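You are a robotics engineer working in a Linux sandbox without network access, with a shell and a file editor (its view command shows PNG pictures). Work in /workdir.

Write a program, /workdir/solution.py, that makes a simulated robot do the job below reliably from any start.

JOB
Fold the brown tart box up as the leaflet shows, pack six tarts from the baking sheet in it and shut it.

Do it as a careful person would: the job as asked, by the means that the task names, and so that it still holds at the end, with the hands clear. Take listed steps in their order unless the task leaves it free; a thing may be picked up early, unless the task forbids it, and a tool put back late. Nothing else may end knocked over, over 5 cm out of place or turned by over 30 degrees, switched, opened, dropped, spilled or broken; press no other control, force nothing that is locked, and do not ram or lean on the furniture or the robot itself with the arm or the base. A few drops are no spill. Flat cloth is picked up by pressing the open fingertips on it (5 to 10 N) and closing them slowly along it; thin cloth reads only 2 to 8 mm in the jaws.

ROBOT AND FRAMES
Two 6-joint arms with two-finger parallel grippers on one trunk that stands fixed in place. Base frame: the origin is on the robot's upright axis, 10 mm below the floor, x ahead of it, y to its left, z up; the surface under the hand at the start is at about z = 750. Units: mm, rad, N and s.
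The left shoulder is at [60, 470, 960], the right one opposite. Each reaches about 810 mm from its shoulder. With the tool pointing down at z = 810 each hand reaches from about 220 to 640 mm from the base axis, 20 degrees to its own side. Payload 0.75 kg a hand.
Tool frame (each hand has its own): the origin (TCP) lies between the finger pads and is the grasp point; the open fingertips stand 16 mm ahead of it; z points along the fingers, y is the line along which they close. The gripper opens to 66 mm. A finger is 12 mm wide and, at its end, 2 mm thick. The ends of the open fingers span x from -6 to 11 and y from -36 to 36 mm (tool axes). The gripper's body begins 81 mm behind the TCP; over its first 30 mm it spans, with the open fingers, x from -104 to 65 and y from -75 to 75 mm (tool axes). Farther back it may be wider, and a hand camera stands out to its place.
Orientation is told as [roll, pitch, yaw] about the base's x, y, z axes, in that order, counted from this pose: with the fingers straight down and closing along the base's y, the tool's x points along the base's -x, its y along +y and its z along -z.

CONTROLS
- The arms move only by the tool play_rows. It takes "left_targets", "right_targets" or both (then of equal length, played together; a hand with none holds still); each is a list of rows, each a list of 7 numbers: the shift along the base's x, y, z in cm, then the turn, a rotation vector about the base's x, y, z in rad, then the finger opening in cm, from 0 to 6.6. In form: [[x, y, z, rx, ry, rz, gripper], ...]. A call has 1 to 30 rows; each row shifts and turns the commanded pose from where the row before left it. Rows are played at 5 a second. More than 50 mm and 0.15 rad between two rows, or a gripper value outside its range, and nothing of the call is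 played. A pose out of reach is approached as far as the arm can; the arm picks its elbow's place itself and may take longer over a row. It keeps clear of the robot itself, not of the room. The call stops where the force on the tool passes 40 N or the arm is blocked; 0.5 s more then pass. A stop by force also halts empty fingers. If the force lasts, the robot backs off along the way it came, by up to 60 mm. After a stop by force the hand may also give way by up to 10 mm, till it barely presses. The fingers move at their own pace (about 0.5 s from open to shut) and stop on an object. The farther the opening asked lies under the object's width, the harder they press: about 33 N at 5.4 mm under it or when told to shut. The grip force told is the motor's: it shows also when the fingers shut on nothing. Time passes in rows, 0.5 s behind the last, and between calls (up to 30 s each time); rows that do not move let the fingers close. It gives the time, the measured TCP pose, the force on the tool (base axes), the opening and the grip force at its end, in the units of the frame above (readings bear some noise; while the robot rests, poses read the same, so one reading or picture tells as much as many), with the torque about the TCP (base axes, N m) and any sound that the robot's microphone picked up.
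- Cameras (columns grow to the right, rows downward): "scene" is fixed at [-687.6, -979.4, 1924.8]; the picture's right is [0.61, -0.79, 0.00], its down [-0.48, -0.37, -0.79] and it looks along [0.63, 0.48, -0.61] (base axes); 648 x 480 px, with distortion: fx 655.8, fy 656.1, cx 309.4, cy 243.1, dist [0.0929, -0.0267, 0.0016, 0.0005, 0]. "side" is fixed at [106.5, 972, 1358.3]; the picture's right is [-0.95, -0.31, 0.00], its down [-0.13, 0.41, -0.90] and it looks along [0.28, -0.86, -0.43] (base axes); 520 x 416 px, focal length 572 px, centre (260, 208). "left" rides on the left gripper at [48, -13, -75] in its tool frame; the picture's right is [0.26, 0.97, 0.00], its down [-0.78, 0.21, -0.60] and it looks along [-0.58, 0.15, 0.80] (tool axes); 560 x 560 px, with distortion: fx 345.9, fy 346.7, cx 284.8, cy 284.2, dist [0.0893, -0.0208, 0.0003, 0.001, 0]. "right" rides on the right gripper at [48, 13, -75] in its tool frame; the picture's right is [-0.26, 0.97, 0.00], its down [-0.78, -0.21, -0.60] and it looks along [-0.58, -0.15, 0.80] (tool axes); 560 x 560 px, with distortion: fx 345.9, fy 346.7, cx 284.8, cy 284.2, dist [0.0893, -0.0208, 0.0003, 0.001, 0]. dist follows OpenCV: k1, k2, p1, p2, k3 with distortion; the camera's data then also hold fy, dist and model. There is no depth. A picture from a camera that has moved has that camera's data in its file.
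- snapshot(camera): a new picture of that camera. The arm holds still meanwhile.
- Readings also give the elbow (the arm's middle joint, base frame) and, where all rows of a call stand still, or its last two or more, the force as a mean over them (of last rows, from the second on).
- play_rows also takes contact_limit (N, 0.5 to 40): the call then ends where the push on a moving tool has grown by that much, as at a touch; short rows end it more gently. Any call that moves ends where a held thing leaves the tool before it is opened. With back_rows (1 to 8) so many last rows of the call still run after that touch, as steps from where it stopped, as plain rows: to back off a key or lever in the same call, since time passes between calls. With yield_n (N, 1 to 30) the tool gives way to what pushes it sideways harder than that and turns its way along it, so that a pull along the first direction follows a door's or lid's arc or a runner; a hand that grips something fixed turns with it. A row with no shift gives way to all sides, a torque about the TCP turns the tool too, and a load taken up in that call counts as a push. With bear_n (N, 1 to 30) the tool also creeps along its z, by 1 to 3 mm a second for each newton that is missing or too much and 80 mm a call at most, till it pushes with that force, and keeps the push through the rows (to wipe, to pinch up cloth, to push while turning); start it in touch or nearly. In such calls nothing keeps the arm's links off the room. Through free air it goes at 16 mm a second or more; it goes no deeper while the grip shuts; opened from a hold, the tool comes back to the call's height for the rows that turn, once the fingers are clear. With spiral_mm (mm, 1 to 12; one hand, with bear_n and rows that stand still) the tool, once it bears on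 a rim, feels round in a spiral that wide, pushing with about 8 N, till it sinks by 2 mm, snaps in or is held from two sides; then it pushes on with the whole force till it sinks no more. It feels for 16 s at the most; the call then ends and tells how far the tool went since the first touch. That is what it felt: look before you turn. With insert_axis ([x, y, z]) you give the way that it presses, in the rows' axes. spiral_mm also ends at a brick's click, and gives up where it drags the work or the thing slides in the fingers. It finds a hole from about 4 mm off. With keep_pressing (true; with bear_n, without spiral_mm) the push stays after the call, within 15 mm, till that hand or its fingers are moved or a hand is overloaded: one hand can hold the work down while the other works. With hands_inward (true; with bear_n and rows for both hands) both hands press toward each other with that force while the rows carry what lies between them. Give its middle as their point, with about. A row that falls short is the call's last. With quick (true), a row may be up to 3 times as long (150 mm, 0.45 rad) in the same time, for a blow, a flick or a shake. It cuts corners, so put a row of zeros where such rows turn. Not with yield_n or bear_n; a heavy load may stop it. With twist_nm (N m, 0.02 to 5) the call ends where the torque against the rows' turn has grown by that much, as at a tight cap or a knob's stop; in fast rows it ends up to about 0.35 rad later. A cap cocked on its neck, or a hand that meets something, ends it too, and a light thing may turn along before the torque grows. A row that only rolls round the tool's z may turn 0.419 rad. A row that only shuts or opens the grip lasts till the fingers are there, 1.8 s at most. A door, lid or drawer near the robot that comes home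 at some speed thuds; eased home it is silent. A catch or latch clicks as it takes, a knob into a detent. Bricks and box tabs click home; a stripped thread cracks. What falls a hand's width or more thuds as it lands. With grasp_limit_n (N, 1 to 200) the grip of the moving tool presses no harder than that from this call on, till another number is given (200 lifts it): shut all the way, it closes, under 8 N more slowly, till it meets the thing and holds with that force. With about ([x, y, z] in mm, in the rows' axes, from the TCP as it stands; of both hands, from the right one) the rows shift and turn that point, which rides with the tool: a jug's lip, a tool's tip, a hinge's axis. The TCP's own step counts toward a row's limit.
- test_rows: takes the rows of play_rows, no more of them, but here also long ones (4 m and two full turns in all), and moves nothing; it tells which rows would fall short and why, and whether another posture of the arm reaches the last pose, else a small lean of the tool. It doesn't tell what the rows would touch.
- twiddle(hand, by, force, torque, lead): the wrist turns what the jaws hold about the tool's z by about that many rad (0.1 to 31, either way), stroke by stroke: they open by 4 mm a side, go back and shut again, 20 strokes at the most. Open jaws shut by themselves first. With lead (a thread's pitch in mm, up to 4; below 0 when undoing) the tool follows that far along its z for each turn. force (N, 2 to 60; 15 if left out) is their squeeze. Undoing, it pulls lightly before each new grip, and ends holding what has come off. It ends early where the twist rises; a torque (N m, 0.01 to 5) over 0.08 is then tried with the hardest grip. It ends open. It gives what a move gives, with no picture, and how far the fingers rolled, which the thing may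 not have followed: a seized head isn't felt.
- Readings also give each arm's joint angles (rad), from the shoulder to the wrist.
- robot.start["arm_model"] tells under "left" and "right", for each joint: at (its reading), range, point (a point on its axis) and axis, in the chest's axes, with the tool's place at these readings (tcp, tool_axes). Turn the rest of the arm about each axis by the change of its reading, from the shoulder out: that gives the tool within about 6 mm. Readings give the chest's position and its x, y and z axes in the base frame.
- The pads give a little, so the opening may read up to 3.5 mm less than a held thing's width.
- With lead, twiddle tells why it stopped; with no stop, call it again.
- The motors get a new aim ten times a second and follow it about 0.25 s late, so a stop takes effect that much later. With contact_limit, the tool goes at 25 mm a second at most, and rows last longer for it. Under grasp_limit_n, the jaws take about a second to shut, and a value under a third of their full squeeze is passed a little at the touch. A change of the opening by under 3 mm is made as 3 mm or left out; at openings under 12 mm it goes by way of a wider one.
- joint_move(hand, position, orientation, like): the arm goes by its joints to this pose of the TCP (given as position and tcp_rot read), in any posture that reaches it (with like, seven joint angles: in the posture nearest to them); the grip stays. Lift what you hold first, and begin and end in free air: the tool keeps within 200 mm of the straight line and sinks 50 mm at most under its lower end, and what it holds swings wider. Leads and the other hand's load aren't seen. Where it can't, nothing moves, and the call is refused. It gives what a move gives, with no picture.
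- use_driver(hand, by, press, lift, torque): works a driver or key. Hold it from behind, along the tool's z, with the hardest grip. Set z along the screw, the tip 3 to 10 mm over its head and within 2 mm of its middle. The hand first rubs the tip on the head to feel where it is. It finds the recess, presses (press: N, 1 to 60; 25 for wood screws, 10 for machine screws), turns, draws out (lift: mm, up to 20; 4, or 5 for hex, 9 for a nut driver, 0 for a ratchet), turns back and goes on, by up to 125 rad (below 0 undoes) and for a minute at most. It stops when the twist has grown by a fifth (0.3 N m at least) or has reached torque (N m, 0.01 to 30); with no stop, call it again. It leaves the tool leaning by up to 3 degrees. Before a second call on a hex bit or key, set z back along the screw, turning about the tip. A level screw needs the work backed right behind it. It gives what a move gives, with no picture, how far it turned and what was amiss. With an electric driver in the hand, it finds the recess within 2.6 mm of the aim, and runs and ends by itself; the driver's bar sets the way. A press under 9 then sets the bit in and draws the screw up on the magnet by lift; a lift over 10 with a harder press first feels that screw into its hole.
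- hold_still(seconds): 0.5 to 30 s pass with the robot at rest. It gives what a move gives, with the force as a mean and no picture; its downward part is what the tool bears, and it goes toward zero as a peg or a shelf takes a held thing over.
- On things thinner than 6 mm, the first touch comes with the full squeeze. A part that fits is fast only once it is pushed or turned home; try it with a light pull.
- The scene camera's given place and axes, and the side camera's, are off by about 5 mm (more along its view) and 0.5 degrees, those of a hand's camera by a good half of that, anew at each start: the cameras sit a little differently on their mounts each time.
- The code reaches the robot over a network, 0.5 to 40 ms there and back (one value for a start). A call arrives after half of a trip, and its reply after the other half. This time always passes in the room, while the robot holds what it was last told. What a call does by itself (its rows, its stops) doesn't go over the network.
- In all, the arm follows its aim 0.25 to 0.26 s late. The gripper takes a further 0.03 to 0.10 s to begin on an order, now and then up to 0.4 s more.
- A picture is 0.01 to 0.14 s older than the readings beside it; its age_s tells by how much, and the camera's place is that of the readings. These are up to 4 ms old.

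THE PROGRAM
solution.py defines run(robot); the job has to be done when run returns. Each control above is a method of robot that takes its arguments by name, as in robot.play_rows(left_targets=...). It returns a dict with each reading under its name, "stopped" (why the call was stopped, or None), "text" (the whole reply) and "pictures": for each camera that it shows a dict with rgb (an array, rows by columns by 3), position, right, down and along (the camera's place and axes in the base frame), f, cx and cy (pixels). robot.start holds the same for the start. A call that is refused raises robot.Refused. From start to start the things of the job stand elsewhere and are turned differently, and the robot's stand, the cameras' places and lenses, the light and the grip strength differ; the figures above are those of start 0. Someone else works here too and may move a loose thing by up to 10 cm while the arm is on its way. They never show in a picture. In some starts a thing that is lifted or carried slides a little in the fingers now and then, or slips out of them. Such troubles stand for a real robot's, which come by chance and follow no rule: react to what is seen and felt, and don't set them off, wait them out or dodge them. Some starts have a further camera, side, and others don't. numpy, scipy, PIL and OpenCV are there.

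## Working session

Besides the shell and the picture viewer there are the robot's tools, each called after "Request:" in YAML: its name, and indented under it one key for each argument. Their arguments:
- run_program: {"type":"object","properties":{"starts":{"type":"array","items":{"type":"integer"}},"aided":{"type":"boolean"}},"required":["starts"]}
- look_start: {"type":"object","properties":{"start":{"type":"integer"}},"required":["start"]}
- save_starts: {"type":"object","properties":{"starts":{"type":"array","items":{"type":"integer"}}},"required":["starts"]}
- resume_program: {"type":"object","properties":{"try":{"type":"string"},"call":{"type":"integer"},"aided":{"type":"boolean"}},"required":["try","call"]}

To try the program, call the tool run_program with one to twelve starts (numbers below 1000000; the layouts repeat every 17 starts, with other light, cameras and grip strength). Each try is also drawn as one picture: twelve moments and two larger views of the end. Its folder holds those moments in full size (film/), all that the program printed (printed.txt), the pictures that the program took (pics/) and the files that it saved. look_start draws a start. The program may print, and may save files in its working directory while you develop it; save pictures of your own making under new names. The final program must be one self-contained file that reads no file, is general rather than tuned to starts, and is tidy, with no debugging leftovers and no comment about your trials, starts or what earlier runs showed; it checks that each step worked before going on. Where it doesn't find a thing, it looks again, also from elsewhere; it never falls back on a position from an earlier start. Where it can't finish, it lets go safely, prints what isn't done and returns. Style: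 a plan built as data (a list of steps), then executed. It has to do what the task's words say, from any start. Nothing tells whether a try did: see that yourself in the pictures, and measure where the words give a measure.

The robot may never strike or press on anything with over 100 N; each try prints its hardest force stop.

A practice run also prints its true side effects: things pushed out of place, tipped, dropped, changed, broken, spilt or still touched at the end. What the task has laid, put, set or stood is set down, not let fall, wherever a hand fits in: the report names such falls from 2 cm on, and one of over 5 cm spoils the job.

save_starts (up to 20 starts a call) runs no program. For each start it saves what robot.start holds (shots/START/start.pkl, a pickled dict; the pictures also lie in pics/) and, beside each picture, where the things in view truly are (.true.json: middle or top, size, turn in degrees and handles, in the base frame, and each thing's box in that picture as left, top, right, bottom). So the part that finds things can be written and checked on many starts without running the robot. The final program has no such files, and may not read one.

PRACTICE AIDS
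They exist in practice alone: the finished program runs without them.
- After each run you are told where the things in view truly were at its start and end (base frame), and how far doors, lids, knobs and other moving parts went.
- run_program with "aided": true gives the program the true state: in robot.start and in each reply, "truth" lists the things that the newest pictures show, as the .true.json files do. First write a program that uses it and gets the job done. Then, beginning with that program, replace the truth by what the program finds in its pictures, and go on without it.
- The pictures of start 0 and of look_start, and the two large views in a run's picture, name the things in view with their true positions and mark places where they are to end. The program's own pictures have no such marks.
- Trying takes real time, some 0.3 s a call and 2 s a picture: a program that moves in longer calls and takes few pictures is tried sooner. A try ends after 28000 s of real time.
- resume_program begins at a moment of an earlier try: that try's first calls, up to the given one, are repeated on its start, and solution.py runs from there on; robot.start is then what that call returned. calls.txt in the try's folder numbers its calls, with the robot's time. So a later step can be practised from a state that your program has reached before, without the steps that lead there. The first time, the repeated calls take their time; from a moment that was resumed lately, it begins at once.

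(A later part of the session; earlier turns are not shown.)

```bash
cd /workdir && cat src/a_arm.py src/b_box.py
```

```text
import contextlib
import copy
import itertools
import re
from dataclasses import dataclass, field, replace

import cv2
import numpy as np
from scipy.optimize import least_squares
from scipy.spatial.distance import cdist
from scipy.spatial.transform import Rotation

X, Y, Z = np.eye(3)
DOWN = np.diag([-1.0, 1.0, -1.0])
HANDS = ("left", "right")


class Failed(Exception):
    """A step could not be done."""


class Stopped(Exception):
    """The robot ended a move early."""


class Unreachable(Exception):
    """No posture of the arm gives the pose."""


def vec(*values):
    return np.array(values, float)


def cos(degrees):
    return np.cos(np.radians(degrees))


def sin(degrees):
    return np.sin(np.radians(degrees))


def heading(degrees):
    return vec(cos(degrees), sin(degrees), 0)


def spin(rotation_vector):
    return cv2.Rodrigues(np.asarray(rotation_vector, float))[0]


def turn(axis, degrees):
    return spin(np.radians(degrees) * axis)


def rotation_vector(matrix):
    return Rotation.from_matrix(matrix).as_rotvec()


def unit(vectors):
    return vectors / np.linalg.norm(vectors, axis=-1, keepdims=True)


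def camera_axes(picture):
    return Rotation.from_matrix(np.c_[picture["right"], picture["down"], picture["along"]]).as_matrix()


def tool(yaw, tilt=0.0, toward=0.0):
    """Tool axes: the hand camera looks toward `yaw`; the fingers lean by `tilt` to point toward `toward`."""
    return turn(heading(toward - 90), tilt) @ turn(Z, yaw) @ DOWN


@dataclass
class Pose:
    """The point between the fingertips, the tool axes, the opening, and a force to bear with at `lever` along y."""
    p: np.ndarray
    R: np.ndarray
    gap: float
    force: np.ndarray = field(default_factory=lambda: np.zeros(3))
    lever: float = 0.0

    def moved(self, way, **changes):
        return replace(self, p=self.p + way, **changes)

    def up(self, height, **changes):
        return self.moved(height * Z, force=np.zeros(3), **changes)

    def back(self, distance):
        return self.moved(-distance * self.R[:, 2])


# ---------------------------------------------------------------- the arms

UPPER_ARM, FOREARM, WRIST_TO_TCP, TCP_TO_TIPS = vec(59.55, 0, 300), 300.0, 199.8, 16.0
JOINT_RANGE = np.array([[-3.05, 3.05], [-1.81, 1.22], [0.04, 3.1], [-3.05, 3.05], [-1.83, 2.19], [-3.05, 3.05]])
JOINT_STIFFNESS = vec(65, 330, 300, 15, 55, 15)
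JOINT_FRICTION = vec(3.5, 12, 7, 15, 6, 15) / 1000
USUAL_POSTURE = vec(0, 0, 1, 0, 1, 0)
ROBOT_FRONT, ROBOT_DECK = 174.0, 850.0


class Arm:
    """Kinematics of one arm, with its calibration and a model of its sag and friction."""

    def __init__(self, name):
        self.name = name
        self.side = 1.0 if name == "right" else -1.0
        self.shoulder = vec(60, -470 * self.side, 960)
        self.errors = np.zeros(15)
        self.offsets, self.shift = self.errors[:6], self.errors[6:9]
        self.direction, self.travel, self.trim = np.zeros(6), np.zeros(6), 0.0
        self.lag = np.c_[np.zeros(6), vec(0, 0.003, 0.002, 0.04, 0.02, 0), -JOINT_FRICTION, np.zeros(6)]
        spreads = ((0, 0), (0.002, 0.001), (0.004, 0.002), (0.03, 0.01), (0.02, 0.005), (0, 0))
        self.lag_covariance = np.array([np.diag([0.006, sag, 0.004, load]) ** 2 for sag, load in spreads])

    def links(self, q):
        """Points on the six joint axes, the axes, the TCP and the tool axes."""
        waist = spin(self.side * q[0] * Z)
        upper = waist @ spin(q[1] * Y)
        fore = upper @ spin(q[2] * Y)
        rolled = fore @ spin(self.side * q[3] * Z)
        R = rolled @ spin(q[4] * Y) @ spin(self.side * q[5] * Z)
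        elbow = self.shoulder + upper @ UPPER_ARM
        wrist = elbow + FOREARM * fore[:, 2]
        points = np.array([self.shoulder, self.shoulder, elbow, wrist, wrist, wrist])
        axes = np.array([self.side * Z, waist[:, 1], waist[:, 1], self.side * fore[:, 2], rolled[:, 1],
                         self.side * R[:, 2]])
        return points, axes, wrist + WRIST_TO_TCP * R[:, 2], R

    def joints(self, tcp, R, near):
        wrist = tcp - WRIST_TO_TCP * R[:, 2] - self.shoulder
        upper, crank = np.linalg.norm(UPPER_ARM), np.arctan2(UPPER_ARM[0], UPPER_ARM[2])
        cosine = (wrist @ wrist - upper ** 2 - FOREARM ** 2) / (2 * upper * FOREARM)
        if abs(cosine) > 1:
            raise Unreachable
        bend, waist = np.arccos(cosine), np.arctan2(wrist[1], wrist[0])
        shoulder = (np.arctan2(np.hypot(wrist[0], wrist[1]), wrist[2]) - crank
                    - np.arctan2(FOREARM * np.sin(bend), upper + FOREARM * cosine))
        M = (spin(waist * Z) @ spin((shoulder + bend + crank) * Y)).T @ R
        options = []
        for flip in (1, -1):
            q = vec(self.side * waist, shoulder, bend + crank,
                    self.side * np.arctan2(flip * M[1, 2], flip * M[0, 2]), flip * np.arccos(np.clip(M[2, 2], -1, 1)),
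                    self.side * np.arctan2(flip * M[2, 1], -flip * M[2, 0]))
            if (q > JOINT_RANGE[:, 0]).all() and (q < JOINT_RANGE[:, 1]).all():
                options.append(q)
        if not options:
            raise Unreachable
        return min(options, key=lambda q: np.abs(q - near) @ [1, 1, 1, 2, 1, 1])

    def solve(self, pose, near):
        """The joint readings at which the fingertips truly stand at the pose."""
        return self.joints(pose.p - TCP_TO_TIPS * pose.R[:, 2] - self.shift, pose.R, near) - self.offsets

    def ease(self, q):
        """Roughly how many mm the hand may still move before it is out of reach or the wrist has to flip."""
        q = q + self.offsets
        stretch = np.linalg.norm(self.links(q)[0][3] - self.shoulder)
        return min(2 * (598 - stretch), stretch - 215, 200 * (abs(q[4]) - 0.2),
                   200 * (q - JOINT_RANGE[:, 0]).min() - 10, 200 * (JOINT_RANGE[:, 1] - q).min() - 10)

    def tips(self, q=None):
        _, _, tcp, R = self.links((self.q if q is None else q) + self.offsets)
        return Pose(tcp + self.shift + TCP_TO_TIPS * R[:, 2], R, self.gap)

    def camera(self, q, errors=None):
        """The hand camera's true place and axes, given the errors of the joints, the shoulder and the mount."""
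        errors = self.errors if errors is None else errors
        _, _, tcp, R = self.links(q + errors[:6])
        return tcp + errors[6:9] + R @ (self.mount[0] + errors[9:12]), R @ spin(errors[12:]) @ self.mount[1]

    def find_mount(self, picture):
        _, _, tcp, R = self.links(self.q)
        self.mount = (picture["position"] - tcp) @ R, R.T @ camera_axes(picture)

    def read(self, reply):
        q = np.array(reply[self.name + "_joint angles"])[[0, 1, 3, 4, 5, 6]]
        points, axes, tcp, _ = self.links(q)
        jacobian = np.cross(axes, tcp - points)[:3].T
        finer = np.linalg.lstsq(jacobian, reply[self.name + "_position"] - tcp, rcond=0.05)[0]
        self.q = q + np.r_[np.clip(finer, -0.001, 0.001), 0, 0, 0]
        self.gap = reply[self.name + "_finger_gap"]
        self.grip = reply[self.name + "_gripper_force"]
        self.force = np.array(reply[self.name + "_ft_force"])

    def lag_terms(self, q, direction):
        points, axes, _, R = self.links(q)
        shoulder, elbow, wrist = points[1:4]
        centres = np.array([0.3 * shoulder + 0.7 * elbow, 0.65 * elbow + 0.35 * wrist, 0.17 * elbow + 0.83 * wrist,
                            wrist + R @ vec(0, 0, 47), wrist + R @ vec(10, 0, 105)])
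        carried = np.triu(np.ones((6, 5)), -1) * vec(0.79, 0.32, 0.41, 0.115, 0.59)
        arms = carried @ centres - carried.sum(1)[:, None] * points
        weight = 9.81e-3 * (arms[:, 0] * axes[:, 1] - arms[:, 1] * axes[:, 0])
        return np.c_[np.ones(6), weight, direction, direction * (np.abs(weight) - [0, 6, 3, 0, 0, 0])]

    def command(self, q, pose):
        """The TCP pose to ask for, so that the soft joints come to q and bear with the pose's force."""
        step, self.planned = q - self.planned, q
        self.travel = np.where(step * self.direction >= 0, self.travel, 0) + np.abs(step)
        self.direction = np.clip(self.direction + step / 0.002, -1, 1)
        direction = self.direction.copy()
        if pose.force[2] < -3:
            direction[1] = 0.6 + 0.4 * direction[1]
        points, axes, tcp, R = self.links(q)
        torque = np.cross(axes, tcp + R @ vec(0, pose.lever, TCP_TO_TIPS) - points) @ pose.force * (1 + self.trim) / 1000
        self.asked = q - (self.lag_terms(q, direction) * self.lag).sum(1) + torque / JOINT_STIFFNESS
        return self.links(self.asked)[2:]

    def regulate(self):
        """Trim a firm press by what the motors tell, so that it is neither too slight nor near the force stop."""
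        press = -self.goal.force[2]
        change = min(max(press - self.force[2], 0), max(29, press + 6) - np.linalg.norm(self.force))
        self.trim = np.clip(self.trim + change / press, -0.5, 0.4) if press > 15 else 0.0

    def learn(self):
        """Refine sag and friction from where a move through free air has come to rest."""
        for j, terms in enumerate(self.lag_terms(self.q, self.direction)):
            miss = self.q[j] - self.asked[j] - self.lag[j] @ terms
            if self.travel[j] > 0.03 and abs(miss) < 0.08:
                spread = self.lag_covariance[j] @ terms
                gain = spread / (terms @ spread + 0.002 ** 2)
                self.lag[j] += gain * miss
                self.lag_covariance[j] -= np.outer(gain, spread)

    def line(self, start, goal, q, speed):
        """Joint postures and poses, one for each row, along the straight way from start to goal."""
        swing = rotation_vector(goal.R @ start.R.T)
        rows = int(max(np.linalg.norm(goal.p - start.p), 100 * np.linalg.norm(swing), abs(goal.gap - start.gap) / 2,
                       np.linalg.norm(goal.force - start.force)) / speed) + 1
        path = []
        for t in np.arange(1, rows + 1) / rows:
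            pose = Pose(start.p + t * (goal.p - start.p), spin(t * swing) @ start.R, start.gap + t * (goal.gap - start.gap),
                        start.force + t * (goal.force - start.force), start.lever + t * (goal.lever - start.lever))
            before, q = q, self.solve(pose, q)
            parts = int(np.abs(q - before).max() / 0.15) + 1
            path += [(before + (q - before) * (k + 1) / parts, pose) for k in range(parts)]
        return path


class Mover:
    """Plays paths on the robot and keeps track of what each arm was last told."""

    def __init__(self, robot):
        self.robot = robot
        self.arms, self.clicks = {name: Arm(name) for name in HANDS}, 0
        self.take(robot.start)

    def take(self, reply):
        self.reply = reply
        self.clicks += sum(line.count("click") for line in reply["text"].splitlines() if line.startswith("heard"))
        for arm in self.arms.values():
            arm.read(reply)

    def anchor(self, arm):
        """Make the commanded pose a known one, a little above where the hand is in free air."""
        tcp, R = arm.links(arm.q)[2:]
        arm.aim = (tcp + 15 * Z, R)
        self.take(self.robot.joint_move(hand=arm.name, position=arm.aim[0].tolist(),
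                                        orientation=Rotation.from_matrix(R @ DOWN).as_euler("xyz").tolist(),
                                        like=np.insert(arm.q, 2, 0).tolist()))
        arm.planned, arm.goal, arm.anchored = arm.q, arm.tips(), True

    def play(self, arm, path, holding=False, **options):
        """Play the path; unless something is being carried, go on where the robot merely misses a thing in the jaws."""
        rows, places = [], []
        for place, (q, pose) in enumerate(path):
            aim = arm.command(q, pose)
            shift, swing = aim[0] - arm.aim[0], rotation_vector(aim[1] @ arm.aim[1].T)
            parts = int(max(np.linalg.norm(shift) / 48, np.linalg.norm(swing) / 0.145)) + 1
            rows += [np.r_[shift / 10 / parts, swing / parts, np.clip(pose.gap, 0, 66) / 10].tolist()] * parts
            places += [place] * parts
            arm.aim, arm.goal = aim, pose
        for first in range(0, len(rows), 30):
            self.take(self.robot.play_rows(**{arm.name + "_targets": rows[first:first + 30]}, **options))
            reason = self.reply["stopped"] or ("the arm fell short" if "out of reach" in self.reply["text"] else "")
            if reason:
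                for each in self.arms.values():
                    each.planned, each.goal, each.anchored, each.direction = each.q, each.tips(), False, np.zeros(6)
                    each.aim = each.command(each.q, each.goal)
                if holding or "left the tool" not in reason:
                    raise Stopped(reason)
                row = re.search(r"in row (\d+)", self.reply["text"])
                done = min(first + (int(row.group(1)) if row else 30), len(rows))
                rest = path[places[done - 1]:]
                return self.play(arm, arm.line(arm.goal, rest[0][1], arm.q, 5) + rest[1:], **options)
        arm.regulate()

    def glide(self, arm, *poses, speed=6, **options):
        """Go through the poses in straight lines, by `speed` mm a row."""
        path, start = [(arm.planned, None)], arm.goal
        for pose in poses:
            path += arm.line(start, pose, path[-1][0], speed)
            start = pose
        self.play(arm, path[1:], **options)

    def swing(self, arm, route, pose):
        """Go through free air along the postures of the route, the last of which gives the pose."""
        postures = route[:1]
        for q in route[1:]:
            way = np.linalg.norm(arm.tips(q).p - arm.tips(postures[-1]).p)
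            postures += list(np.linspace(postures[-1], q, int(max(np.abs(q - postures[-1]).max() / 0.13, way / 35)) + 2))[1:]
        postures.insert(-1, 0.3 * postures[-2] + 0.7 * postures[-1])
        self.play(arm, [(q, pose) for q in postures[1:]])
        arm.learn()


# ---------------------------------------------------------------- the box

CARD = 3.0


@dataclass
class Panel:
    """A face of the flat blank: the face it hangs on, a point of that crease, the way out from it, its outline."""
    parent: str
    crease: tuple
    outward: float
    outline: list

    @property
    def length(self):
        return max((np.array(self.outline) - self.crease) @ heading(self.outward)[:2])


def mirrored(points):
    return [(-x, y) for x, y in reversed(points)]


def blank():
    """The faces in the box's frame: x toward the far side, y toward the front, origin under the floor's middle."""
    def both(half):
        return half + mirrored(half)

    panels = {
        "floor": Panel("", (0, 0), 0, both([(106.4, -81.6), (106.4, 81.6)])),
        "front wall": Panel("floor", (0, 81.6), 90, both([(108, 81.6), (108, 132.7)])),
        "wall top": Panel("front wall", (0, 132.7), 90, both([(104.2, 132.7), (103.8, 139.4)])),
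        "inner wall": Panel("wall top", (0, 139.4), 90, both([(103.8, 139.4), (101.1, 186.8)])),
        "back wall": Panel("floor", (0, -81.6), -90, both([(106.5, -132.6), (106.5, -81.6)])),
        "lid": Panel("back wall", (0, -132.6), -90, both([(102.2, -285.6), (102.2, -132.6)])),
        "flap": Panel("lid", (0, -285.6), -90, both([(85.6, -328), (97.3, -285.6)])),
    }
    for name, sign in (("far", 1), ("near", -1)):
        def place(points):
            return points if sign > 0 else mirrored(points)

        ear = [(109.5, 78.2), (155.6, 78.2), (155.6, 116.5), (145.8, 136.1), (109.5, 136.1)]
        wing = [(102.2, -278.8), (145, -262), (145, -186), (136, -168.3), (125.2, -152.3), (112.9, -141.4), (102.2, -138.4)]
        side = [(106.4, -78.2), (157.6, -78.2), (157.6, 78.2), (106.4, 78.2)]
        panels[name + " side"] = Panel("floor", (106.4 * sign, 20 - 20 * sign), 90 - 90 * sign, place(side))
        panels[name + " front ear"] = Panel(name + " side", (106.4 * sign, 78.2), 90, place(ear))
        panels[name + " back ear"] = Panel(name + " side", (106.4 * sign, -78.2), -90,
                                           place([(x, -y) for x, y in reversed(ear)]))
        panels[name + " wing"] = Panel("lid", (102.2 * sign, -224), 90 - 90 * sign, place(wing))
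    return panels


PANELS = blank()
SIDES, WINGS = ("far side", "near side"), ("far wing", "near wing")
EARS = ("far front ear", "near front ear", "far back ear", "near back ear")
LOCKED_TRAY = dict.fromkeys((*SIDES, *EARS[:2], "front wall", "wall top", "inner wall"), 90.0)
BEARING_POINTS = np.array([(x * side, y, 0) for x, y in ((100, 75), (100, -75), (30, -210)) for side in (-1, 1)])


@dataclass
class Box:
    """Where the box is, and how far each crease is folded, in degrees."""
    origin: np.ndarray
    yaw: float
    angles: dict = field(default_factory=lambda: dict.fromkeys(PANELS, 0.0))

    def folded(self, folds):
        return replace(self, angles={**self.angles, **folds})

    def bent(self, locked):
        """The creases that may stand at any angle; folding a side bends its ears a little."""
        return [name for name, panel in PANELS.items() if name not in locked
                and (self.angles[name] > 5 or name in EARS and self.angles[panel.parent] > 60)]

    def place(self, pose):
        """The pose, given in the box's frame, in the base frame."""
        R = turn(Z, self.yaw)
        return replace(pose, p=self.origin + R @ pose.p, R=R @ pose.R, force=R @ pose.force)

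    def local(self, point):
        return (point - self.origin) @ turn(Z, self.yaw)

    def frames(self):
        """For each face, the rotation and shift that take its flat coordinates to the base frame."""
        frames = {"floor": (turn(Z, self.yaw), self.origin)}
        for name, panel in PANELS.items():
            if panel.parent:
                R, t = frames[panel.parent]
                fold, pivot = turn(heading(panel.outward - 90), self.angles[name]), vec(*panel.crease, CARD / 2)
                frames[name] = (R @ fold, t + R @ (pivot - fold @ pivot))
        return frames

    def hinges(self, frames):
        """A point on each crease, and its axis."""
        hinges = [(frames[panel.parent], panel) for panel in PANELS.values() if panel.parent]
        return (np.array([t + R @ vec(*panel.crease, CARD / 2) for (R, t), panel in hinges]),
                np.array([R @ heading(panel.outward - 90) for (R, _), panel in hinges]))

    def corners(self):
        return {name: t + np.array(PANELS[name].outline) @ R[:, :2].T for name, (R, t) in self.frames().items()}

    def cloud(self):
        """Points spread over the edges and the diagonals of all faces."""
        return np.concatenate([np.linspace(a, b, int(np.linalg.norm(b - a) / 35) + 1, endpoint=False)
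                               for corners in self.corners().values() for a, b in itertools.combinations(corners, 2)]
                              + list(self.corners().values()))

    def card_behind(self, eye, points):
        """How far beyond each point the line of sight first meets card."""
        nearest = np.full(len(points), np.inf)
        for name, (R, t) in self.frames().items():
            start, way = (eye - t) @ R, (points - eye) @ R
            corners = np.array(PANELS[name].outline)
            normals = (np.roll(corners, -1, 0) - corners) @ [[0, -1], [1, 0]]
            for level in (0, CARD):
                share = (level - start[2]) / way[:, 2]
                inside = (normals @ (start[:2] + share[:, None] * way[:, :2]).T
                          <= (normals * corners).sum(1)[:, None]).all(0)
                nearest = np.where(inside & (share > 0), np.minimum(nearest, share), nearest)
        return (nearest - 1) * np.linalg.norm(points - eye, axis=1)
```

```bash
cd /workdir && cat src/f_folds.py
```

```text
# ---------------------------------------------------------------- how the hands fold card

TOE_IN, START_TILT, MOST_TILT, SLIDING = 5.5, -3.0, 45.0, 60.0
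PRESS, FIRM_PRESS, SETTING_TIME = 20.0, 27.0, 3.0
LEANING_OVER = ((-3.2, 0.55), (-2.9, 0.7), (-2.5, 0.9), (-1.6, 1), (0, 1))
FRONT, WALL, WALL_TOP, INNER_WALL, LID = 81.6, 51.1, 6.7, 47.4, 153.0


@dataclass
class Move:
    """A hand goes through poses in the box's frame by `speed` mm a row, or finds its own way if that is 0.
    It then waits for `dwell` s; with `glance`, the folds as they are by then, it checks the box's place."""
    hand: str
    poses: list
    speed: float = 0
    squeeze: float = 200
    dwell: float = 0
    glance: dict = None
    when: callable = None


@dataclass
class Felt:
    """How far a hand is off its last pose, its opening, and how many clicks have been heard."""
    miss: np.ndarray
    gap: float
    clicks: int


def provided(condition, *moves):
    """Moves that are done only if what their first hand has felt by then meets the condition."""
    return [replace(move, when=condition) for move in moves]


def jaws(hand, pose, gap, squeeze=200, dwell=0):
    return Move(hand, [replace(pose, gap=gap)] * 2, 40, squeeze, dwell)


def by_finger(tip, R, gap, other, press=0.0):
    """The pose with one fingertip bearing at `tip`, and the other one off it in the direction `other`."""
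    half = np.sign(R[:, 1] @ other) * gap / 2
    return Pose(tip + half * R[:, 1], R, gap, -press * Z, -half)


def rising(outward, angle):
    return cos(angle) * heading(outward) + sin(angle) * Z


def chain(x, outward, *links):
    """The end of a chain of (fold, length) links that begins at the floor's front or back crease."""
    folds, lengths = zip(*links)
    return vec(x, FRONT * sin(outward), CARD / 2) + lengths @ np.array([rising(outward, a) for a in np.cumsum(folds)])


class Stroke:
    """One finger bears on the card inside a crease; the other takes the face's edge up and over as the hand leans in.
    With `knee` (its length, its fold now, the most that the face bends against it) a short face lies between them."""

    def __init__(self, crease, outward, length, start, inside, knee=(0, 0, 0)):
        self.crease, self.outward, self.length, self.start, self.knee = vec(*crease, 0), outward, length, start, knee
        self.inside, self.most_inside = 0, inside
        out, self.height = np.maximum(self.edge(start, 0), (-length, 0))
        self.under = min(0.148 * self.height + 3.5, 0.5 * self.height)
        self.outside = max(out + 5 - self.under, 9)
        self.inside = min(inside, 65.5 - self.outside)

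    def foot(self, angle, tilt):
        """The face's inner edge from the bearing fingertip: outward, and up."""
        length, fold, bend = self.knee
        fold = max(fold, angle - bend)
        return self.inside + length * cos(fold), length * sin(fold) - CARD / 2 - 2 * sin(max(tilt, 0))

    def edge(self, angle, tilt):
        """The face's outer edge from the bearing fingertip: across the jaws, and up along the fingers."""
        out, high = self.foot(angle, tilt)
        out += self.length * cos(angle) + CARD / 2 * sin(angle)
        high += self.length * sin(angle) - CARD / 2 * cos(angle)
        return out * cos(tilt) + high * sin(tilt), high * cos(tilt) - out * sin(tilt)

    def gap(self, angle, tilt):
        if angle < 90 + tilt - TOE_IN:
            across, along = self.edge(angle, tilt)
            return across - along * sin(TOE_IN)
        out, high = self.foot(angle, tilt)
        return (CARD / 2 + out * sin(angle) - high * cos(angle)) / sin(angle - tilt)

    def pose(self, tilt, gap, press=0.0, squeeze=0.0, leaning=1.0):
        out = heading(self.outward)
        tip = self.crease - self.inside * out + (CARD - 0.3 + 2 * sin(max(tilt, 0))) * Z
        pose = by_finger(tip, tool((self.outward + 90) % 180, tilt, self.outward), gap, out)
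        return replace(pose, gap=gap - squeeze, force=-press * (Z + 0.15 * (leaning > 0) * out), lever=leaning * pose.lever)

    def following(self, pairs, press=PRESS):
        return [self.pose(tilt, self.gap(angle, tilt), press) for angle, tilt in pairs]

    def lifting(self):
        """Pairs of fold angle and tilt at which the edge stays put on the pad."""
        held, pairs = self.edge(self.start, START_TILT)[1], [(self.start, START_TILT)]
        while pairs[-1][0] - pairs[-1][1] < SLIDING:
            angle = pairs[-1][0] + 6
            tilt = min(np.arange(START_TILT, 60, 0.25), key=lambda t: abs(self.edge(angle, t)[1] - held))
            if tilt > MOST_TILT:
                break
            pairs.append((angle, tilt))
        return pairs

    def closing(self, first, leaning, goal):
        """The pairs that follow once the edge can slide on the pad; at last the fingertip pushes the face."""
        pairs, radius = [], self.length - 19
        if first - leaning < SLIDING or first >= goal:
            return pairs
        for angle in np.linspace(first, goal, int((goal - first) / 6) + 2)[1:]:
            upright = max(angle, 90)
            tilt = np.degrees(np.arctan2(radius * sin(upright) - CARD / 2 * (1 + cos(upright)) + 2,
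                                         self.inside + radius * cos(upright)))
            tilt = leaning + min(1, (angle - first) / min(30, goal - first)) * (min(tilt, MOST_TILT) - leaning)
            across, along = self.edge(angle, tilt)
            if across + along * sin(TOE_IN) < 2:
                break
            pairs.append((angle, tilt))
        return pairs

    def descent(self, overhang=0.0):
        gap = self.inside + self.outside
        down = self.pose(START_TILT, gap, leaning=0)
        wide = down.moved((self.under + overhang - (66 - gap) / 2 * (self.start > 45)) * heading(self.outward),
                          gap=66 if self.start > 45 else gap)
        return [Move("right", [wide.up(max(75, self.height + 45))], glance={}),
                Move("right", [wide.up(max(7, self.height / 2))], 10),
                Move("right", [down.up(2), down, replace(down, force=-6 * Z)], 3)]

    def pinched(self, angle, tilt, slack, leaning=1.0):
        """A pose of a lift; the jaws may close by `slack`, though not till a finger slides onto the crease."""
        room = (self.inside - 2.4) * cos(tilt) if self.inside > 4 else slack
        press = np.interp(tilt, (14, 28, MOST_TILT), (FIRM_PRESS if self.start < 12 else PRESS, PRESS - 2, PRESS - 4))
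        return self.pose(tilt, self.gap(angle, tilt), press, min(room, slack * np.clip((SLIDING - angle + tilt) / 25, 0, 1)), leaning)

    def pinching(self, pairs):
        """A face that lies low is pinched edgewise, lightly, so that it comes up with the leaning hand."""
        slack, squeeze = (9, 9) if self.start < 12 else (6, 7)
        self.inside, self.crease = self.inside - 2, self.crease - heading(self.outward)
        gap = self.gap(self.start, START_TILT)
        leaning = [self.pinched(self.start, tilt, slack, share) for tilt, share in LEANING_OVER]
        return [Move("right", [self.pose(START_TILT, gap, 6, leaning=0)] * 2 + [self.pose(START_TILT, gap, PRESS, leaning=0.3)], 4, 9),
                Move("right", leaning + [self.pinched(*pair, slack) for pair in pairs[1:]], 15, squeeze)]

    def picking(self):
        """A flat face is first nudged along the table by the outer finger, which so comes to lie against its edge.
        The jaws then close bit by bit while the hand's weight shifts to the inner finger."""
        self.inside = min(self.most_inside, 65.5 - self.length)
        gap, out = self.inside + self.length, heading(self.outward)
        edge = by_finger(self.crease + self.length * out + 0.5 * Z, tool((self.outward + 90) % 180, -6, self.outward), gap, -out)
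        before, after = edge.moved(11 * out), edge.moved(-6 * out)
        self.crease = self.crease - 5.5 * out
        pairs = self.lifting()
        shifting = [self.pinched(self.start, tilt, slack, share)
                    for tilt, slack, share in ((-4.6, 0, 0.3), (-4.4, 3.1, 0.4), (-3.5, 6.2, 0.6), (-2.6, 9.3, 0.8), (-1.7, 12.4, 1))]
        return [Move("right", [before.up(75)], glance={}), Move("right", [before.up(6)], 10), Move("right", [before, after], 2),
                *[Move("right", [after.up(height)], 1, when=lambda felt: felt.miss @ out > 4.5) for height in (1.5, 3)],
                Move("right", shifting[:1], 4, 13), Move("right", [pose for pose in shifting[1:] for _ in range(3)], 15, 13),
                Move("right", [self.pinched(*pair, 12.4) for pair in [(self.start, 0), *pairs[1:]]], 15, 13), *self.release(pairs)]

    def pushing(self, pairs):
        return [Move("right", [self.pose(START_TILT, self.inside + self.outside, PRESS)], 4), *self.stages(pairs)]

    def stages(self, pairs):
        """Push the face over in short moves; near the end, only for as long as it gives."""
        return [Move("right", self.following(pairs[first:first + 2]), 6,
                     when=(lambda felt: felt.miss[2] < 4) if pairs[first][0] > 150 else None) for first in range(0, len(pairs), 2)]

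    def release(self, pairs):
        """Hold the fold till it has set, then let it spring back without dragging on it."""
        last, tilt = pairs[-1]
        back = [self.pose(tilt, min(66, self.gap(last, tilt) + wider), 7) for wider in (0, 12)]
        if last > 145:
            back = self.following([pair for pair in pairs[::-1] if 110 < pair[0] < last - 12][::2], 8)
        tilt = max(tilt, 30)
        return [Move("right", [], 1, dwell=SETTING_TIME), Move("right", back, 4),
                Move("right", [self.pose(tilt / 2, 66, 4), self.pose(0.4 * tilt, 66).up(10), self.pose(0, 66).up(75)], 11)]

    def moves(self, goal, overhang=0.0):
        if self.start < 7 and overhang < 2:
            return self.picking()
        moves = self.descent(overhang)
        pairs = self.lifting()
        rest = self.closing(*pairs[-1], goal)
        moves += self.pinching(pairs) + self.stages(rest) if self.start < 45 else self.pushing(pairs[1:] + rest)
        return moves + self.release(pairs + rest)


def fold_face(angles, name, goal, inside):
    panel = PANELS[name]
    return Stroke(panel.crease, panel.outward, panel.length, max(angles[name], 0), inside).moves(goal)


def break_wall_top(angles):
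    """Lift the inner wall's edge, with the bearing finger behind both creases of the wall top."""
    edge = chain(0, 90, (0, WALL), (angles["wall top"], WALL_TOP), (angles["inner wall"], INNER_WALL))
    start = np.degrees(np.arctan2(edge[2] - CARD / 2, edge[1] - FRONT - WALL))
    return Stroke(PANELS["wall top"].crease, 90, WALL_TOP + INNER_WALL, max(start, 0), 12).moves(80)


def break_inner_wall(angles):
    """Lift the inner wall's edge while the bearing finger keeps the wall top flat."""
    start = angles["wall top"] + angles["inner wall"] - 12
    return Stroke(PANELS["inner wall"].crease, 90, INNER_WALL, max(start, 8), 0.5).moves(70)


def curl(angles, bend, upright, goal, inside):
    """Draw the inner wall over the front wall, so that both creases of the wall top give."""
    stroke = Stroke(PANELS["wall top"].crease, 90, INNER_WALL, angles["wall top"] + angles["inner wall"], inside,
                    (WALL_TOP, angles["wall top"], bend))
    pairs = stroke.lifting()
    first, leaning = pairs[-1]
    upright = max(first + 1, upright)
    pairs += [(angle, np.interp(angle, (first, upright, goal), (leaning, max(leaning, min(upright - 84.5, 24)), 47)))
              for angle in np.linspace(first, goal, int((goal - first) / 6) + 2)[1:]]
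    return stroke.descent() + stroke.pushing(pairs) + stroke.release(pairs)


def front_stroke(angles, x=0):
    return Stroke((x, FRONT), 90, WALL + CARD / 2 + WALL_TOP * cos(angles["wall top"]), max(angles["front wall"], 0), 26)


def raise_front(angles):
    overhang = INNER_WALL * cos(angles["front wall"] + angles["wall top"] + angles["inner wall"])
    return front_stroke(angles).moves(80, max(0, overhang))


def fold_ear(angles, name):
    """One finger bears on the floor like the leg of a compass; the other sweeps the ear round."""
    hinge = vec(*PANELS[name].crease, 0)
    side, end = np.sign(hinge[:2])

    def pose(sweep, gap, press=PRESS + 1):
        toward = end * (90 + side * sweep)
        return by_finger(hinge + vec(-20 * side, -39 * end, CARD), tool(side * end * sweep, 6, toward), gap, heading(toward), press)

    path = np.array([(-65, 66), (-45, 66), (-18, 66), (0, 58), (14, 44), (30, 30), (46, 18), (62, 6)])
    down, free = pose(*path[0], 0), pose(0, 58, 5)
    return [Move("right", [down.up(110)], glance={}), Move("right", [down.up(6)], 10), Move("right", [down, pose(*path[0])], 3),
            *[Move("right", [pose(*step) for step in np.linspace(a, b, 4)[1:]], 9) for a, b in zip(path, path[1:])],
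            Move("right", [], 1, dwell=SETTING_TIME),
            Move("right", [pose(46, 20), pose(30, 33), pose(14, 47), free, free.up(6), free.up(90)], 14)]


def side_grip(name):
    return Pose(vec(*PANELS[name].crease, CARD / 2) + 22 * rising(PANELS[name].outward, 91), tool(90, 1, PANELS[name].outward), 45)


def straighten(angles, name, shift=None):
    """Hold a side upright by its faces, and with `shift` carry the box along the table by it."""
    here = side_grip(name)
    there = shift.place(here) if shift else here
    return [Move("right", [here.up(60)], glance={}), Move("right", [here.up(35), here], 8), jaws("right", here, 0, 20),
            Move("right", [replace(there, gap=0)], 10, 20, dwell=1), jaws("right", there, 45), Move("right", [there.up(60)], 15)]


def drag(x, y, shift):
    """Slide the flat blank with the open fingertips."""
    here = Pose(vec(x, y, CARD), tool(20), 66, -12 * Z)
    there = here.moved(shift.origin + 10 * unit(shift.origin))
    return [Move("right", [here.up(70)], glance={}), Move("right", [here.up(3)], 12), Move("right", [here.up(0), here], 4),
            Move("right", [there], 8), Move("right", [there.up(0), there.up(70)], 12)]


def capping(x, y, z, gap, tilt=45, press=0):
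    return by_finger(vec(x, y, z), tool(0, tilt, -90), gap, Y, press)


def straddling(folds, depth, tilt=0, gap=None):
    """One fingertip on the inner wall, `depth` mm from its crease; the other finger outside the front wall."""
    tip = chain(62, 90, *zip((*folds, -90), (WALL, WALL_TOP, depth, CARD / 2)))
    width = FRONT + CARD / 2 - tip[1]
    gap = gap or width + max(0, sin(tilt - TOE_IN)) * (50 - tip[2] - sin(tilt) * width / 2)
    return by_finger(tip, tool(0, tilt, 90) @ turn(Y, 10), gap, Y)


def on_wall_top(x, press):
    return Pose(vec(x, 71, 54), tool(20, 54, -70), 0, -press * Z)


def roll_over(angles):
    """The right hand stands the front wall up, the left keeps it there, the right curls the inner wall into its slots.
    If the tabs do not click, the left hand presses the wall's top down."""
    if angles["front wall"] < 26:
        return raise_front(angles)
    standing = front_stroke(angles, 12).moves(88)[:-3]
    last = [pose for move in standing for pose in move.poses][-1]
    opened = by_finger(last.p + last.lever * last.R[:, 1], last.R, 66, Y, 5)
    hold, press, above = on_wall_top(-72, 14), on_wall_top(-55, 24), straddling((84, 85, 28), 26, gap=50)
    curling = [straddling(*step) for step in (((88, 90, 45), 30, 4), ((90, 92, 55), 37, 10), ((90, 95, 63), 42, 12),
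                                              ((90, 88, 76), 42, 12), ((90, 80, 91), 42, 11), ((90, 70, 110), 42, 9))]
    nip, ease = jaws("right", curling[-1], 0, 8), Move("right", [replace(curling[-1], gap=17)] * 3, 6)
    leave = Move("left", [hold.up(20), hold.up(45).moved(50 * Y), hold.up(90).moved(vec(-50, 150, 0))], 10)
    return [Move("left", [hold.up(140).moved(vec(-25, 130, 0))]), *standing,
            Move("left", [hold.up(60), hold.up(25)], 12), Move("left", [hold.up(3), hold], 4),
            Move("right", [replace(last, force=-5 * Z)], 6),
            Move("right", [opened, opened.up(3), opened.up(3).back(70), opened.up(70).back(90)], 10),
            Move("right", [above.up(70)], 25, glance={"front wall": 85, "wall top": 70, "inner wall": 40}),
            Move("right", [above.up(5), straddling((84, 88, 38), 26, gap=32)], 6), leave,
            *[Move("right", [pose], 4) for pose in curling], jaws("right", curling[-1], 0, dwell=2), ease,
            *provided(lambda felt: felt.clicks < 2 and felt.gap < 20,
                      nip, Move("left", [press.up(40), press.up(18)], 12), Move("left", [press.up(3), press], 4, dwell=1),
                      ease, nip, ease, Move("left", [press.up(10)], 6), leave),
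            Move("right", [*curling[-2::-1], above.up(5)], 6), Move("right", [above.up(15, gap=66), above.up(90, gap=66)], 12)]


def held_by_front(moves):
    grip = Pose(vec(-50, FRONT - CARD, 18), tool(0), 40)
    return [Move("left", [grip.up(90)], glance={}), Move("left", [grip], 10), jaws("left", grip, 0), *moves,
            jaws("left", grip, 40), Move("left", [grip.up(70)], 15)]


def iron_ear(angles, name):
    """Push a back ear nearly flat against its side, so that it stays clear of the back wall."""
    side = np.sign(PANELS[name].crease[0])

    def behind(fold, room=0):
        normal = vec(side * cos(fold), -sin(fold), 0)
        return Pose(vec(*PANELS[name].crease, 34) + 4.5 * Y + 28 * vec(-side * sin(fold), -cos(fold), 0)
                    + (CARD / 2 + room + np.abs(normal) @ [11, 9, 0]) * normal, tool(0, 16, 90), 0)

    start = behind(min(angles[name], 80), 8)
    return held_by_front([
        Move("right", [start.up(80)]),
        Move("right", [start.up(30), start, *map(behind, range(80, 171, 10))], 8, dwell=SETTING_TIME),
        Move("right", [*map(behind, range(160, 89, -20)), behind(85, 4), behind(85, 4).up(90)], 14)])


def on_lid(x, back, lid, along, depth=-CARD / 2):
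    return chain(x, -90, (back, WALL), (lid, along), (90, depth))


def raise_back(angles):
    """Take the far wing by its faces and turn the back wall up with it."""
    def wing(fold, gap=0):
        return Pose(on_lid(PANELS["far wing"].crease[0], fold, 0, 70, 22), tool(90, fold - 40, -90), gap)

    start = max(angles["back wall"], 0)
    first, last = wing(start, 40), wing(30, 36)
    return held_by_front([
        Move("right", [first.back(60).up(40)], glance={}), Move("right", [first.back(60), first], 10), jaws("right", first, 0, 12),
        Move("right", [wing(fold) for fold in np.linspace(start, 76, 8)], 8, 12, SETTING_TIME),
        Move("right", [wing(60), wing(45), wing(30)], 8, 12), jaws("right", last, 36),
        Move("right", [last.back(70), last.back(70).up(50)], 12)])


def shut_lid(angles):
    """The right hand pushes the lid over; the left tucks the flap in and presses the lid home."""
    def pusher(back, lid, along=125):
        steep = max(back + lid, 81)
        return Pose(on_lid(55, back, lid, LID) - (LID - along) * rising(-90, steep)
                    + (2.5 if steep < 150 else 1.5) * rising(-90, steep - 90), tool(0, 30, 90), 0)

    def tucker(ajar, flap, along=28, room=0):
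        top = on_lid(-50, 90, 90 - ajar, 126)
        span = chain(-50, -90, (90, WALL), (90 - ajar, LID), (flap, along), (-90, CARD / 2 + room)) - top
        return capping(*top, np.linalg.norm(span), np.degrees(np.arctan2(-span[2], span[1])))

    def presser(ajar, gap, tilt, press=0):
        return capping(*on_lid(-50, 90, 90 - ajar, 126), gap, tilt, press)

    back, lid, flap = angles["back wall"], angles["lid"], min(angles["flap"], 70)
    if lid < 20:
        way = ((22, 0), (35, 0), (45, 0), (55, 0), (65, 3), (78, 5), (88, 8), (89, 20), (89, 32), (89, 42), (90, 52), (90, 59))
    else:
        way = ((back - 6, lid - 5, 14), (60, 48, 14), (75, 48, 14), (91, 50, 14), (91, 56, 30), (91, 59, 70), (90, 60, 115))
    pushing = [pusher(*step) for step in way]
    stop, backing = Pose(vec(-45, 76, 56), tool(0, 45, -90), 0), Pose(vec(-50, -85, 14), tool(0, 35, 90), 0)
    behind, over, home = pushing[0].moved(-25 * Y), tucker(21, flap, room=6), presser(0, 60, 2)
    return [Move("left", [stop.up(60, gap=66)], glance={}), Move("left", [stop.up(25), stop.up(3), replace(stop, force=-12 * Z)], 6),
            Move("right", [behind.up(130)]), Move("right", [behind, pushing[0]], 10),
            *[Move("right", pushing[k:k + 4], 8) for k in range(1, len(pushing), 4)],
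            Move("left", [stop.moved(vec(0, 8, 6)), stop.moved(vec(0, 90, 40), gap=66)], 12),
            Move("right", [pusher(90, 69, 110)], 6), Move("left", [], 1, glance={"back wall": 90, "lid": 69}),
            Move("left", [over.moved(vec(0, 80, 40)), over.up(25), over], 10), Move("left", [tucker(20, flap + 5)], 6),
            Move("right", [pusher(90, 69, 110).up(20)], 6),
            Move("right", [replace(backing, p=vec(40, -100, 100)), backing.moved(-12 * Y), backing], 10),
            Move("left", [tucker(21, 75), tucker(22, 90), tucker(22, 103), tucker(20, 120)], 4),
            Move("left", [tucker(11, 120, 24)], 4),
            *[Move("left", [tucker(22, more - 12), tucker(22, more), tucker(20, more), tucker(11, more, 24)], 4,
                   when=lambda felt: felt.miss[2] > 6) for more in (132, 144, 156)],
            Move("left", [presser(10, 34, 25), presser(10, 38, 8), presser(8, 50, 2)], 4),
            Move("left", [presser(4, 60, 2), home, presser(-1, 60, 2, 3)], 4, dwell=SETTING_TIME),
            Move("right", [backing.moved(-15 * Y), backing.moved(vec(0, -60, 120), gap=66)], 12),
            Move("left", [home.up(8), home.moved(vec(0, 60, 100))], 8)]
```

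```bash
cd /workdir && cat src/g_work.py src/i_plan.py
```

```text
# ---------------------------------------------------------------- working on the box

ROOMY, TIGHT = 25.0, -4.0


class Folder(Bench):
    """Keeps track of the box, puts it where the hands can work on it, and does the moves."""

    doubted, empty, locked = False, True, ()

    def vantage_points(self, arm, creases):
        """The two poses from which the camera tells most about the box's place and about these creases."""
        columns = [0, 1, 5] + [6 + CREASES.index(name) for name in creases]
        corners = self.box.corners()
        target = np.mean([corners[name].mean(0) for name in ("floor", *creases)], 0)
        options = []
        for x, y, yaw in itertools.product((-130, 0, 130), (-150, 0, 150), (-45, 0, 45, 90, 135)):
            pose = aimed(vec(target[0] + x, target[1] + y, self.room.level + 230), target, yaw)
            if self.comfortable(arm, pose):
                edges = self.foreseen(arm, pose)
                slope = edges.slope[:, columns] * edges.trust[:, None]
                options.append((slope.T @ slope + 0.2 * np.eye(len(columns)), pose))
        pairs = sorted(itertools.combinations(options, 2), key=lambda pair: np.linalg.inv(pair[0][0] + pair[1][0]).diagonal()
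                       @ np.r_[10, 10, 50, np.ones(len(creases))])
        return [pose for _, pose in pairs[0]] if pairs else self.overviews(arm)

    def look(self, outcome):
        """Measure where the box is and how it is folded; search the table for it if it is not where it was."""
        self.park(self.left)
        for needed in (0.76, 0.68, 0.58, 0.48):
            views = list(self.views_from(self.right, self.vantage_points(self.right, outcome)))
            box = measure_box(self.box, views, outcome, self.locked)
            good, total = agreement(box, views)
            self.report(box, views, outcome)  # DEV
            if good > max(needed * total, 40):
                self.box = box
                return
            views += self.views_from(self.right, self.overviews(self.right)[:3])
            places = [measure_box(place, views, outcome, self.locked)
                      for view in views for place in likely_places(self.box, view, count=2)
                      if np.linalg.norm(place.origin - self.box.origin) < 250 and abs(place.yaw - self.box.yaw) < 70]
            found = max(places, key=lambda place: merit(place, views), default=self.box)
            self.box = replace(found, angles=self.box.angles) if merit(found, views) > 0 else self.box
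        raise Failed("the box is not to be seen")

    def glance(self, arm, folds):
        """Whether the hand's camera still shows the box where it is thought to be; take up a small shift."""
        view, expected = self.picture(arm), self.box.folded(folds)
        box = fit_box(expected, [view], dict.fromkeys(expected.bent(self.locked), 3), 12, 2)
        good, total = agreement(box, [view], tolerance=2.5)
        dbg('  glance', self.box.local(box.origin)[:2], round(box.yaw - self.box.yaw, 1), f'{good:.0f}/{total:.0f}', self.off(box))  # DEV
        if good > max(0.5 * total, 30):
            self.box = replace(box, angles=self.box.angles)
        return good > 0.3 * total - 3

    def footing(self, box, outline):
        """How far the box may shift before it meets another thing or hangs over the table's edge."""
        R = turn(Z, box.yaw)
        points, bearing = box.origin + outline @ R.T, box.origin + BEARING_POINTS @ R.T
        return min(self.room.clearance(points) - 5, self.room.at(self.room.from_edge, bearing).min(),
                   box.origin[0] - ROBOT_FRONT - 70)

    def margin(self, moves, box, hopeless=-1000):
        """By how many mm the moves stay within the arms' easy reach and clear of the room, with the box there."""
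        least, postures = ROOMY, {}
        for move in moves:
            arm = self.arms[move.hand]
            for pose in map(box.place, move.poses[:-1][::3] + move.poses[-1:]):
                before = postures[arm] if move.speed else USUAL_POSTURE
                try:
                    postures[arm] = q = arm.solve(pose, before)
                except Unreachable:
                    return -1000
                least = min(least, arm.ease(q), self.clearance(arm, q, pose.gap))
                if move.speed and (q[4] * before[4] < 0 or np.abs(q - before).max() > 2.5):
                    return -1000
                if pose.force[2] < -10:
                    tips = pose.p + np.outer((-0.5, 0.5), pose.gap * pose.R[:, 1])
                    least = min(least, self.room.at(self.room.from_edge, tips).min() - 3,
                                (np.hypot(*(pose.p - arm.shoulder)[:2]) - 265) / 2)
                if least <= hopeless:
                    return least
        return least

    def ways_to(self, place):
        """The ways in which the box can be brought to the place: by a side that stands, or by sliding it."""
        angles, shift = self.box.angles, Box(self.box.local(place.origin), place.yaw - self.box.yaw)
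        return ([straighten(angles, name, shift) for name in SIDES if angles[name] > 65]
                + [drag(*spot, shift) for spot in ((0, -60), (60, 0), (-60, 0)) if not shift.yaw and self.empty])

    def better_place(self, moves, outline, present):
        """The moves that bring the box to the best place for these moves, if that is better than where it is."""
        best, best_place, best_way = present + 3, self.box, None
        passable = min(self.footing(self.box, outline), 0) - 1
        xs, ys, yaws = range(240, 501, 20), range(-420, 61, 30), range(-30, 31, 10)
        for _ in range(2):
            yaws = [self.box.yaw, *yaws] if max(self.box.angles[name] for name in SIDES) > 65 else [self.box.yaw]
            places = [Box(vec(x, y, self.room.level), yaw) for x, y, yaw in itertools.product(xs, ys, yaws)]
            for cost, place in sorted(((self.bother(place), place) for place in places), key=lambda pair: pair[0]):
                score = self.footing(place, outline) - cost
                if score > best and (score := min(score, self.margin(moves, place, best + cost) - cost)) > best:
                    between = [Box(self.box.origin + t * (place.origin - self.box.origin),
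                                   self.box.yaw + t * (place.yaw - self.box.yaw)) for t in np.arange(0.1, 1, 0.2)]
                    room, way = max(((self.margin(way, self.box), way) for way in self.ways_to(place)), key=lambda pair: pair[0])
                    if room > TIGHT and min(self.footing(box, outline) for box in between) > passable:
                        best, best_place, best_way = score, place, way
            xs, ys, yaws = vec(*best_place.origin[:2], best_place.yaw)[:, None] + np.outer((8, 12, 4), (-1, 0, 1))
        dbg('  place', round(present), '->', round(best), best_place.origin[:2], round(best_place.yaw), bool(best_way)); self.aimed_at = best_place  # DEV
        return best_place, best_way

    def bother(self, place):
        return 0.1 * abs(place.yaw) + 0.01 * np.linalg.norm(place.origin - self.box.origin)

    def prepare(self, recipe, creases=()):
        """Bring the box where the recipe's moves can be done, and give these moves."""
        for left in (3, 2, 1, 0):
            moves, outline = recipe(self.box.angles), Box(np.zeros(3), 0, self.box.angles).cloud()
            room = self.margin(moves, self.box)
            present = min(room, self.footing(self.box, outline))
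            if present >= 8 or not left:
                break
            place, way = self.better_place(moves, outline, present - self.bother(self.box))
            if not way:
                break
            self.perform(way)
            self.box = replace(place, angles=self.box.angles)
            self.look({name: self.box.angles[name] for name in creases})
        if room < TIGHT:
            raise Failed("there is no room for the hands")
        return moves

    def do(self, move):
        arm, poses = self.arms[move.hand], [self.box.place(pose) for pose in move.poses]
        if not move.speed:
            self.travel(arm, *poses)
        elif poses:
            self.glide(arm, *poses, speed=move.speed, grasp_limit_n=move.squeeze)
        self.show(arm, move)  # DEV
        if move.speed and np.linalg.norm(arm.tips().p - arm.goal.p) > 22:
            raise Stopped("the hand is held up")
        if move.dwell:
            self.take(self.robot.hold_still(seconds=move.dwell))
        if move.glance is not None and not self.glance(arm, move.glance) and not self.doubted:
            self.doubted = True
            raise Stopped("the box has moved")

    def perform(self, moves):
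        """Do the moves; back off if the box is not where it was seen, or if a hand is stopped or held up."""
        self.clicks, called_for = 0, {None: True}
        try:
            self.park(self.other(self.arms[moves[0].hand]))
            for move in moves:
                self.number = moves.index(move) if False else [m is move for m in moves].index(True)  # DEV
                arm = self.arms[move.hand]
                if move.when not in called_for:
                    miss = (arm.tips().p - arm.goal.p) @ turn(Z, self.box.yaw)
                    called_for[move.when] = move.when(Felt(miss, arm.gap, self.clicks))
                if called_for[move.when]:
                    self.do(move)
            self.doubted = False
        except (Stopped, Unreachable) as why:
            dbg('  !! back off:', repr(why))  # DEV
            self.back_off()

    def lock(self, folds):
        """Take these folds as fixed from now on."""
        self.box, self.locked = self.box.folded(folds), tuple(folds)

    def fold(self, recipe, outcome, counted, wanted, enough, tries):
        """Repeat the recipe till the counted creases together are folded as far as is wanted, or at last far enough."""
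        def folded():
            return sum(self.box.angles[name] for name in counted)

        for attempt in range(tries + 3):
            if folded() >= (wanted if attempt < tries else enough):
                return
            self.perform(self.prepare(recipe, outcome))
            self.look(outcome)
        if folded() < enough:
            raise Failed("the fold does not hold")


# ---------------------------------------------------------------- the plan

@dataclass
class Step:
    name: str
    action: callable
    details: tuple = ()


def folding(name, outcome, recipe, *details, wanted, enough, tries, counted=None):
    """A step that repeats a recipe till the creases, together, stay folded by so many degrees."""
    return Step(name, Folder.fold, (lambda angles: recipe(angles, *details), outcome, counted or outcome, wanted, enough, tries))


def hood(top, inner):
    return {"wall top": top, "inner wall": inner}


PLAN = [
    Step("find the flat box", Bench.survey),
    *[folding(f"fold the {side} up", {side: 85}, fold_face, side, 174, 57, wanted=83, enough=78, tries=14) for side in SIDES],
    *[folding(f"fold the {ear} in", {ear: 85}, fold_ear, ear, wanted=74, enough=66, tries=2) for ear in EARS],
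    folding("break the wall top's crease", hood(20, 0), break_wall_top, wanted=17, enough=12, tries=7),
    folding("break the inner wall's crease", hood(12, 32), break_inner_wall, wanted=41, enough=26, tries=4),
    folding("bend the inner wall up", hood(40, 32), curl, 60, 80, 126, 22, wanted=58, enough=52, tries=2),
    folding("bend the inner wall over", hood(56, 32), curl, 60, 120, 156, 42, wanted=82, enough=76, tries=2),
    folding("fold the front wall up", {"front wall": 45}, raise_front, wanted=32, enough=28, tries=3),
    *[folding(f"set the {side} upright", {side: 88}, straighten, side, wanted=89, enough=70, tries=1) for side in SIDES[::-1]],
    folding("roll the inner wall over the ears", {"front wall": 90, **hood(84, 96)}, roll_over, wanted=252, enough=252, tries=3),
    Step("take the tray as locked", Folder.lock, (LOCKED_TRAY,)),
    *[folding(f"fold the {wing} up", {wing: 96}, fold_face, wing, 168, 48, wanted=88, enough=82, tries=10) for wing in WINGS],
    folding("fold the flap up", {"flap": 55}, fold_face, "flap", 100, 26, wanted=48, enough=42, tries=7),
    *[folding(f"press the {ear} in", {ear: 95}, iron_ear, ear, wanted=88, enough=82, tries=2) for ear in EARS[2:]],
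    folding("fold the back wall up", {"back wall": 32}, raise_back, wanted=18, enough=14, tries=2),
    Step("pack six tarts", Packer.pack),
    folding("shut the lid", {"back wall": 90, "lid": 90, "flap": 88}, shut_lid, wanted=174, enough=174, tries=3,
            counted=("back wall", "lid")),
]


def run(robot):
    worker = Packer(robot)
    troubles = (Failed, Stopped, Unreachable, robot.Refused)
    for number, step in enumerate(PLAN):
        try:
            step.action(worker, *step.details)
        except troubles as why:
            print(f"Could not {step.name}: {why}. Not done:", "; ".join(each.name for each in PLAN[number:]))
            break
    else:
        print("The box is folded up, holds six tarts and is shut.")
    with contextlib.suppress(*troubles):
        worker.back_off()
```

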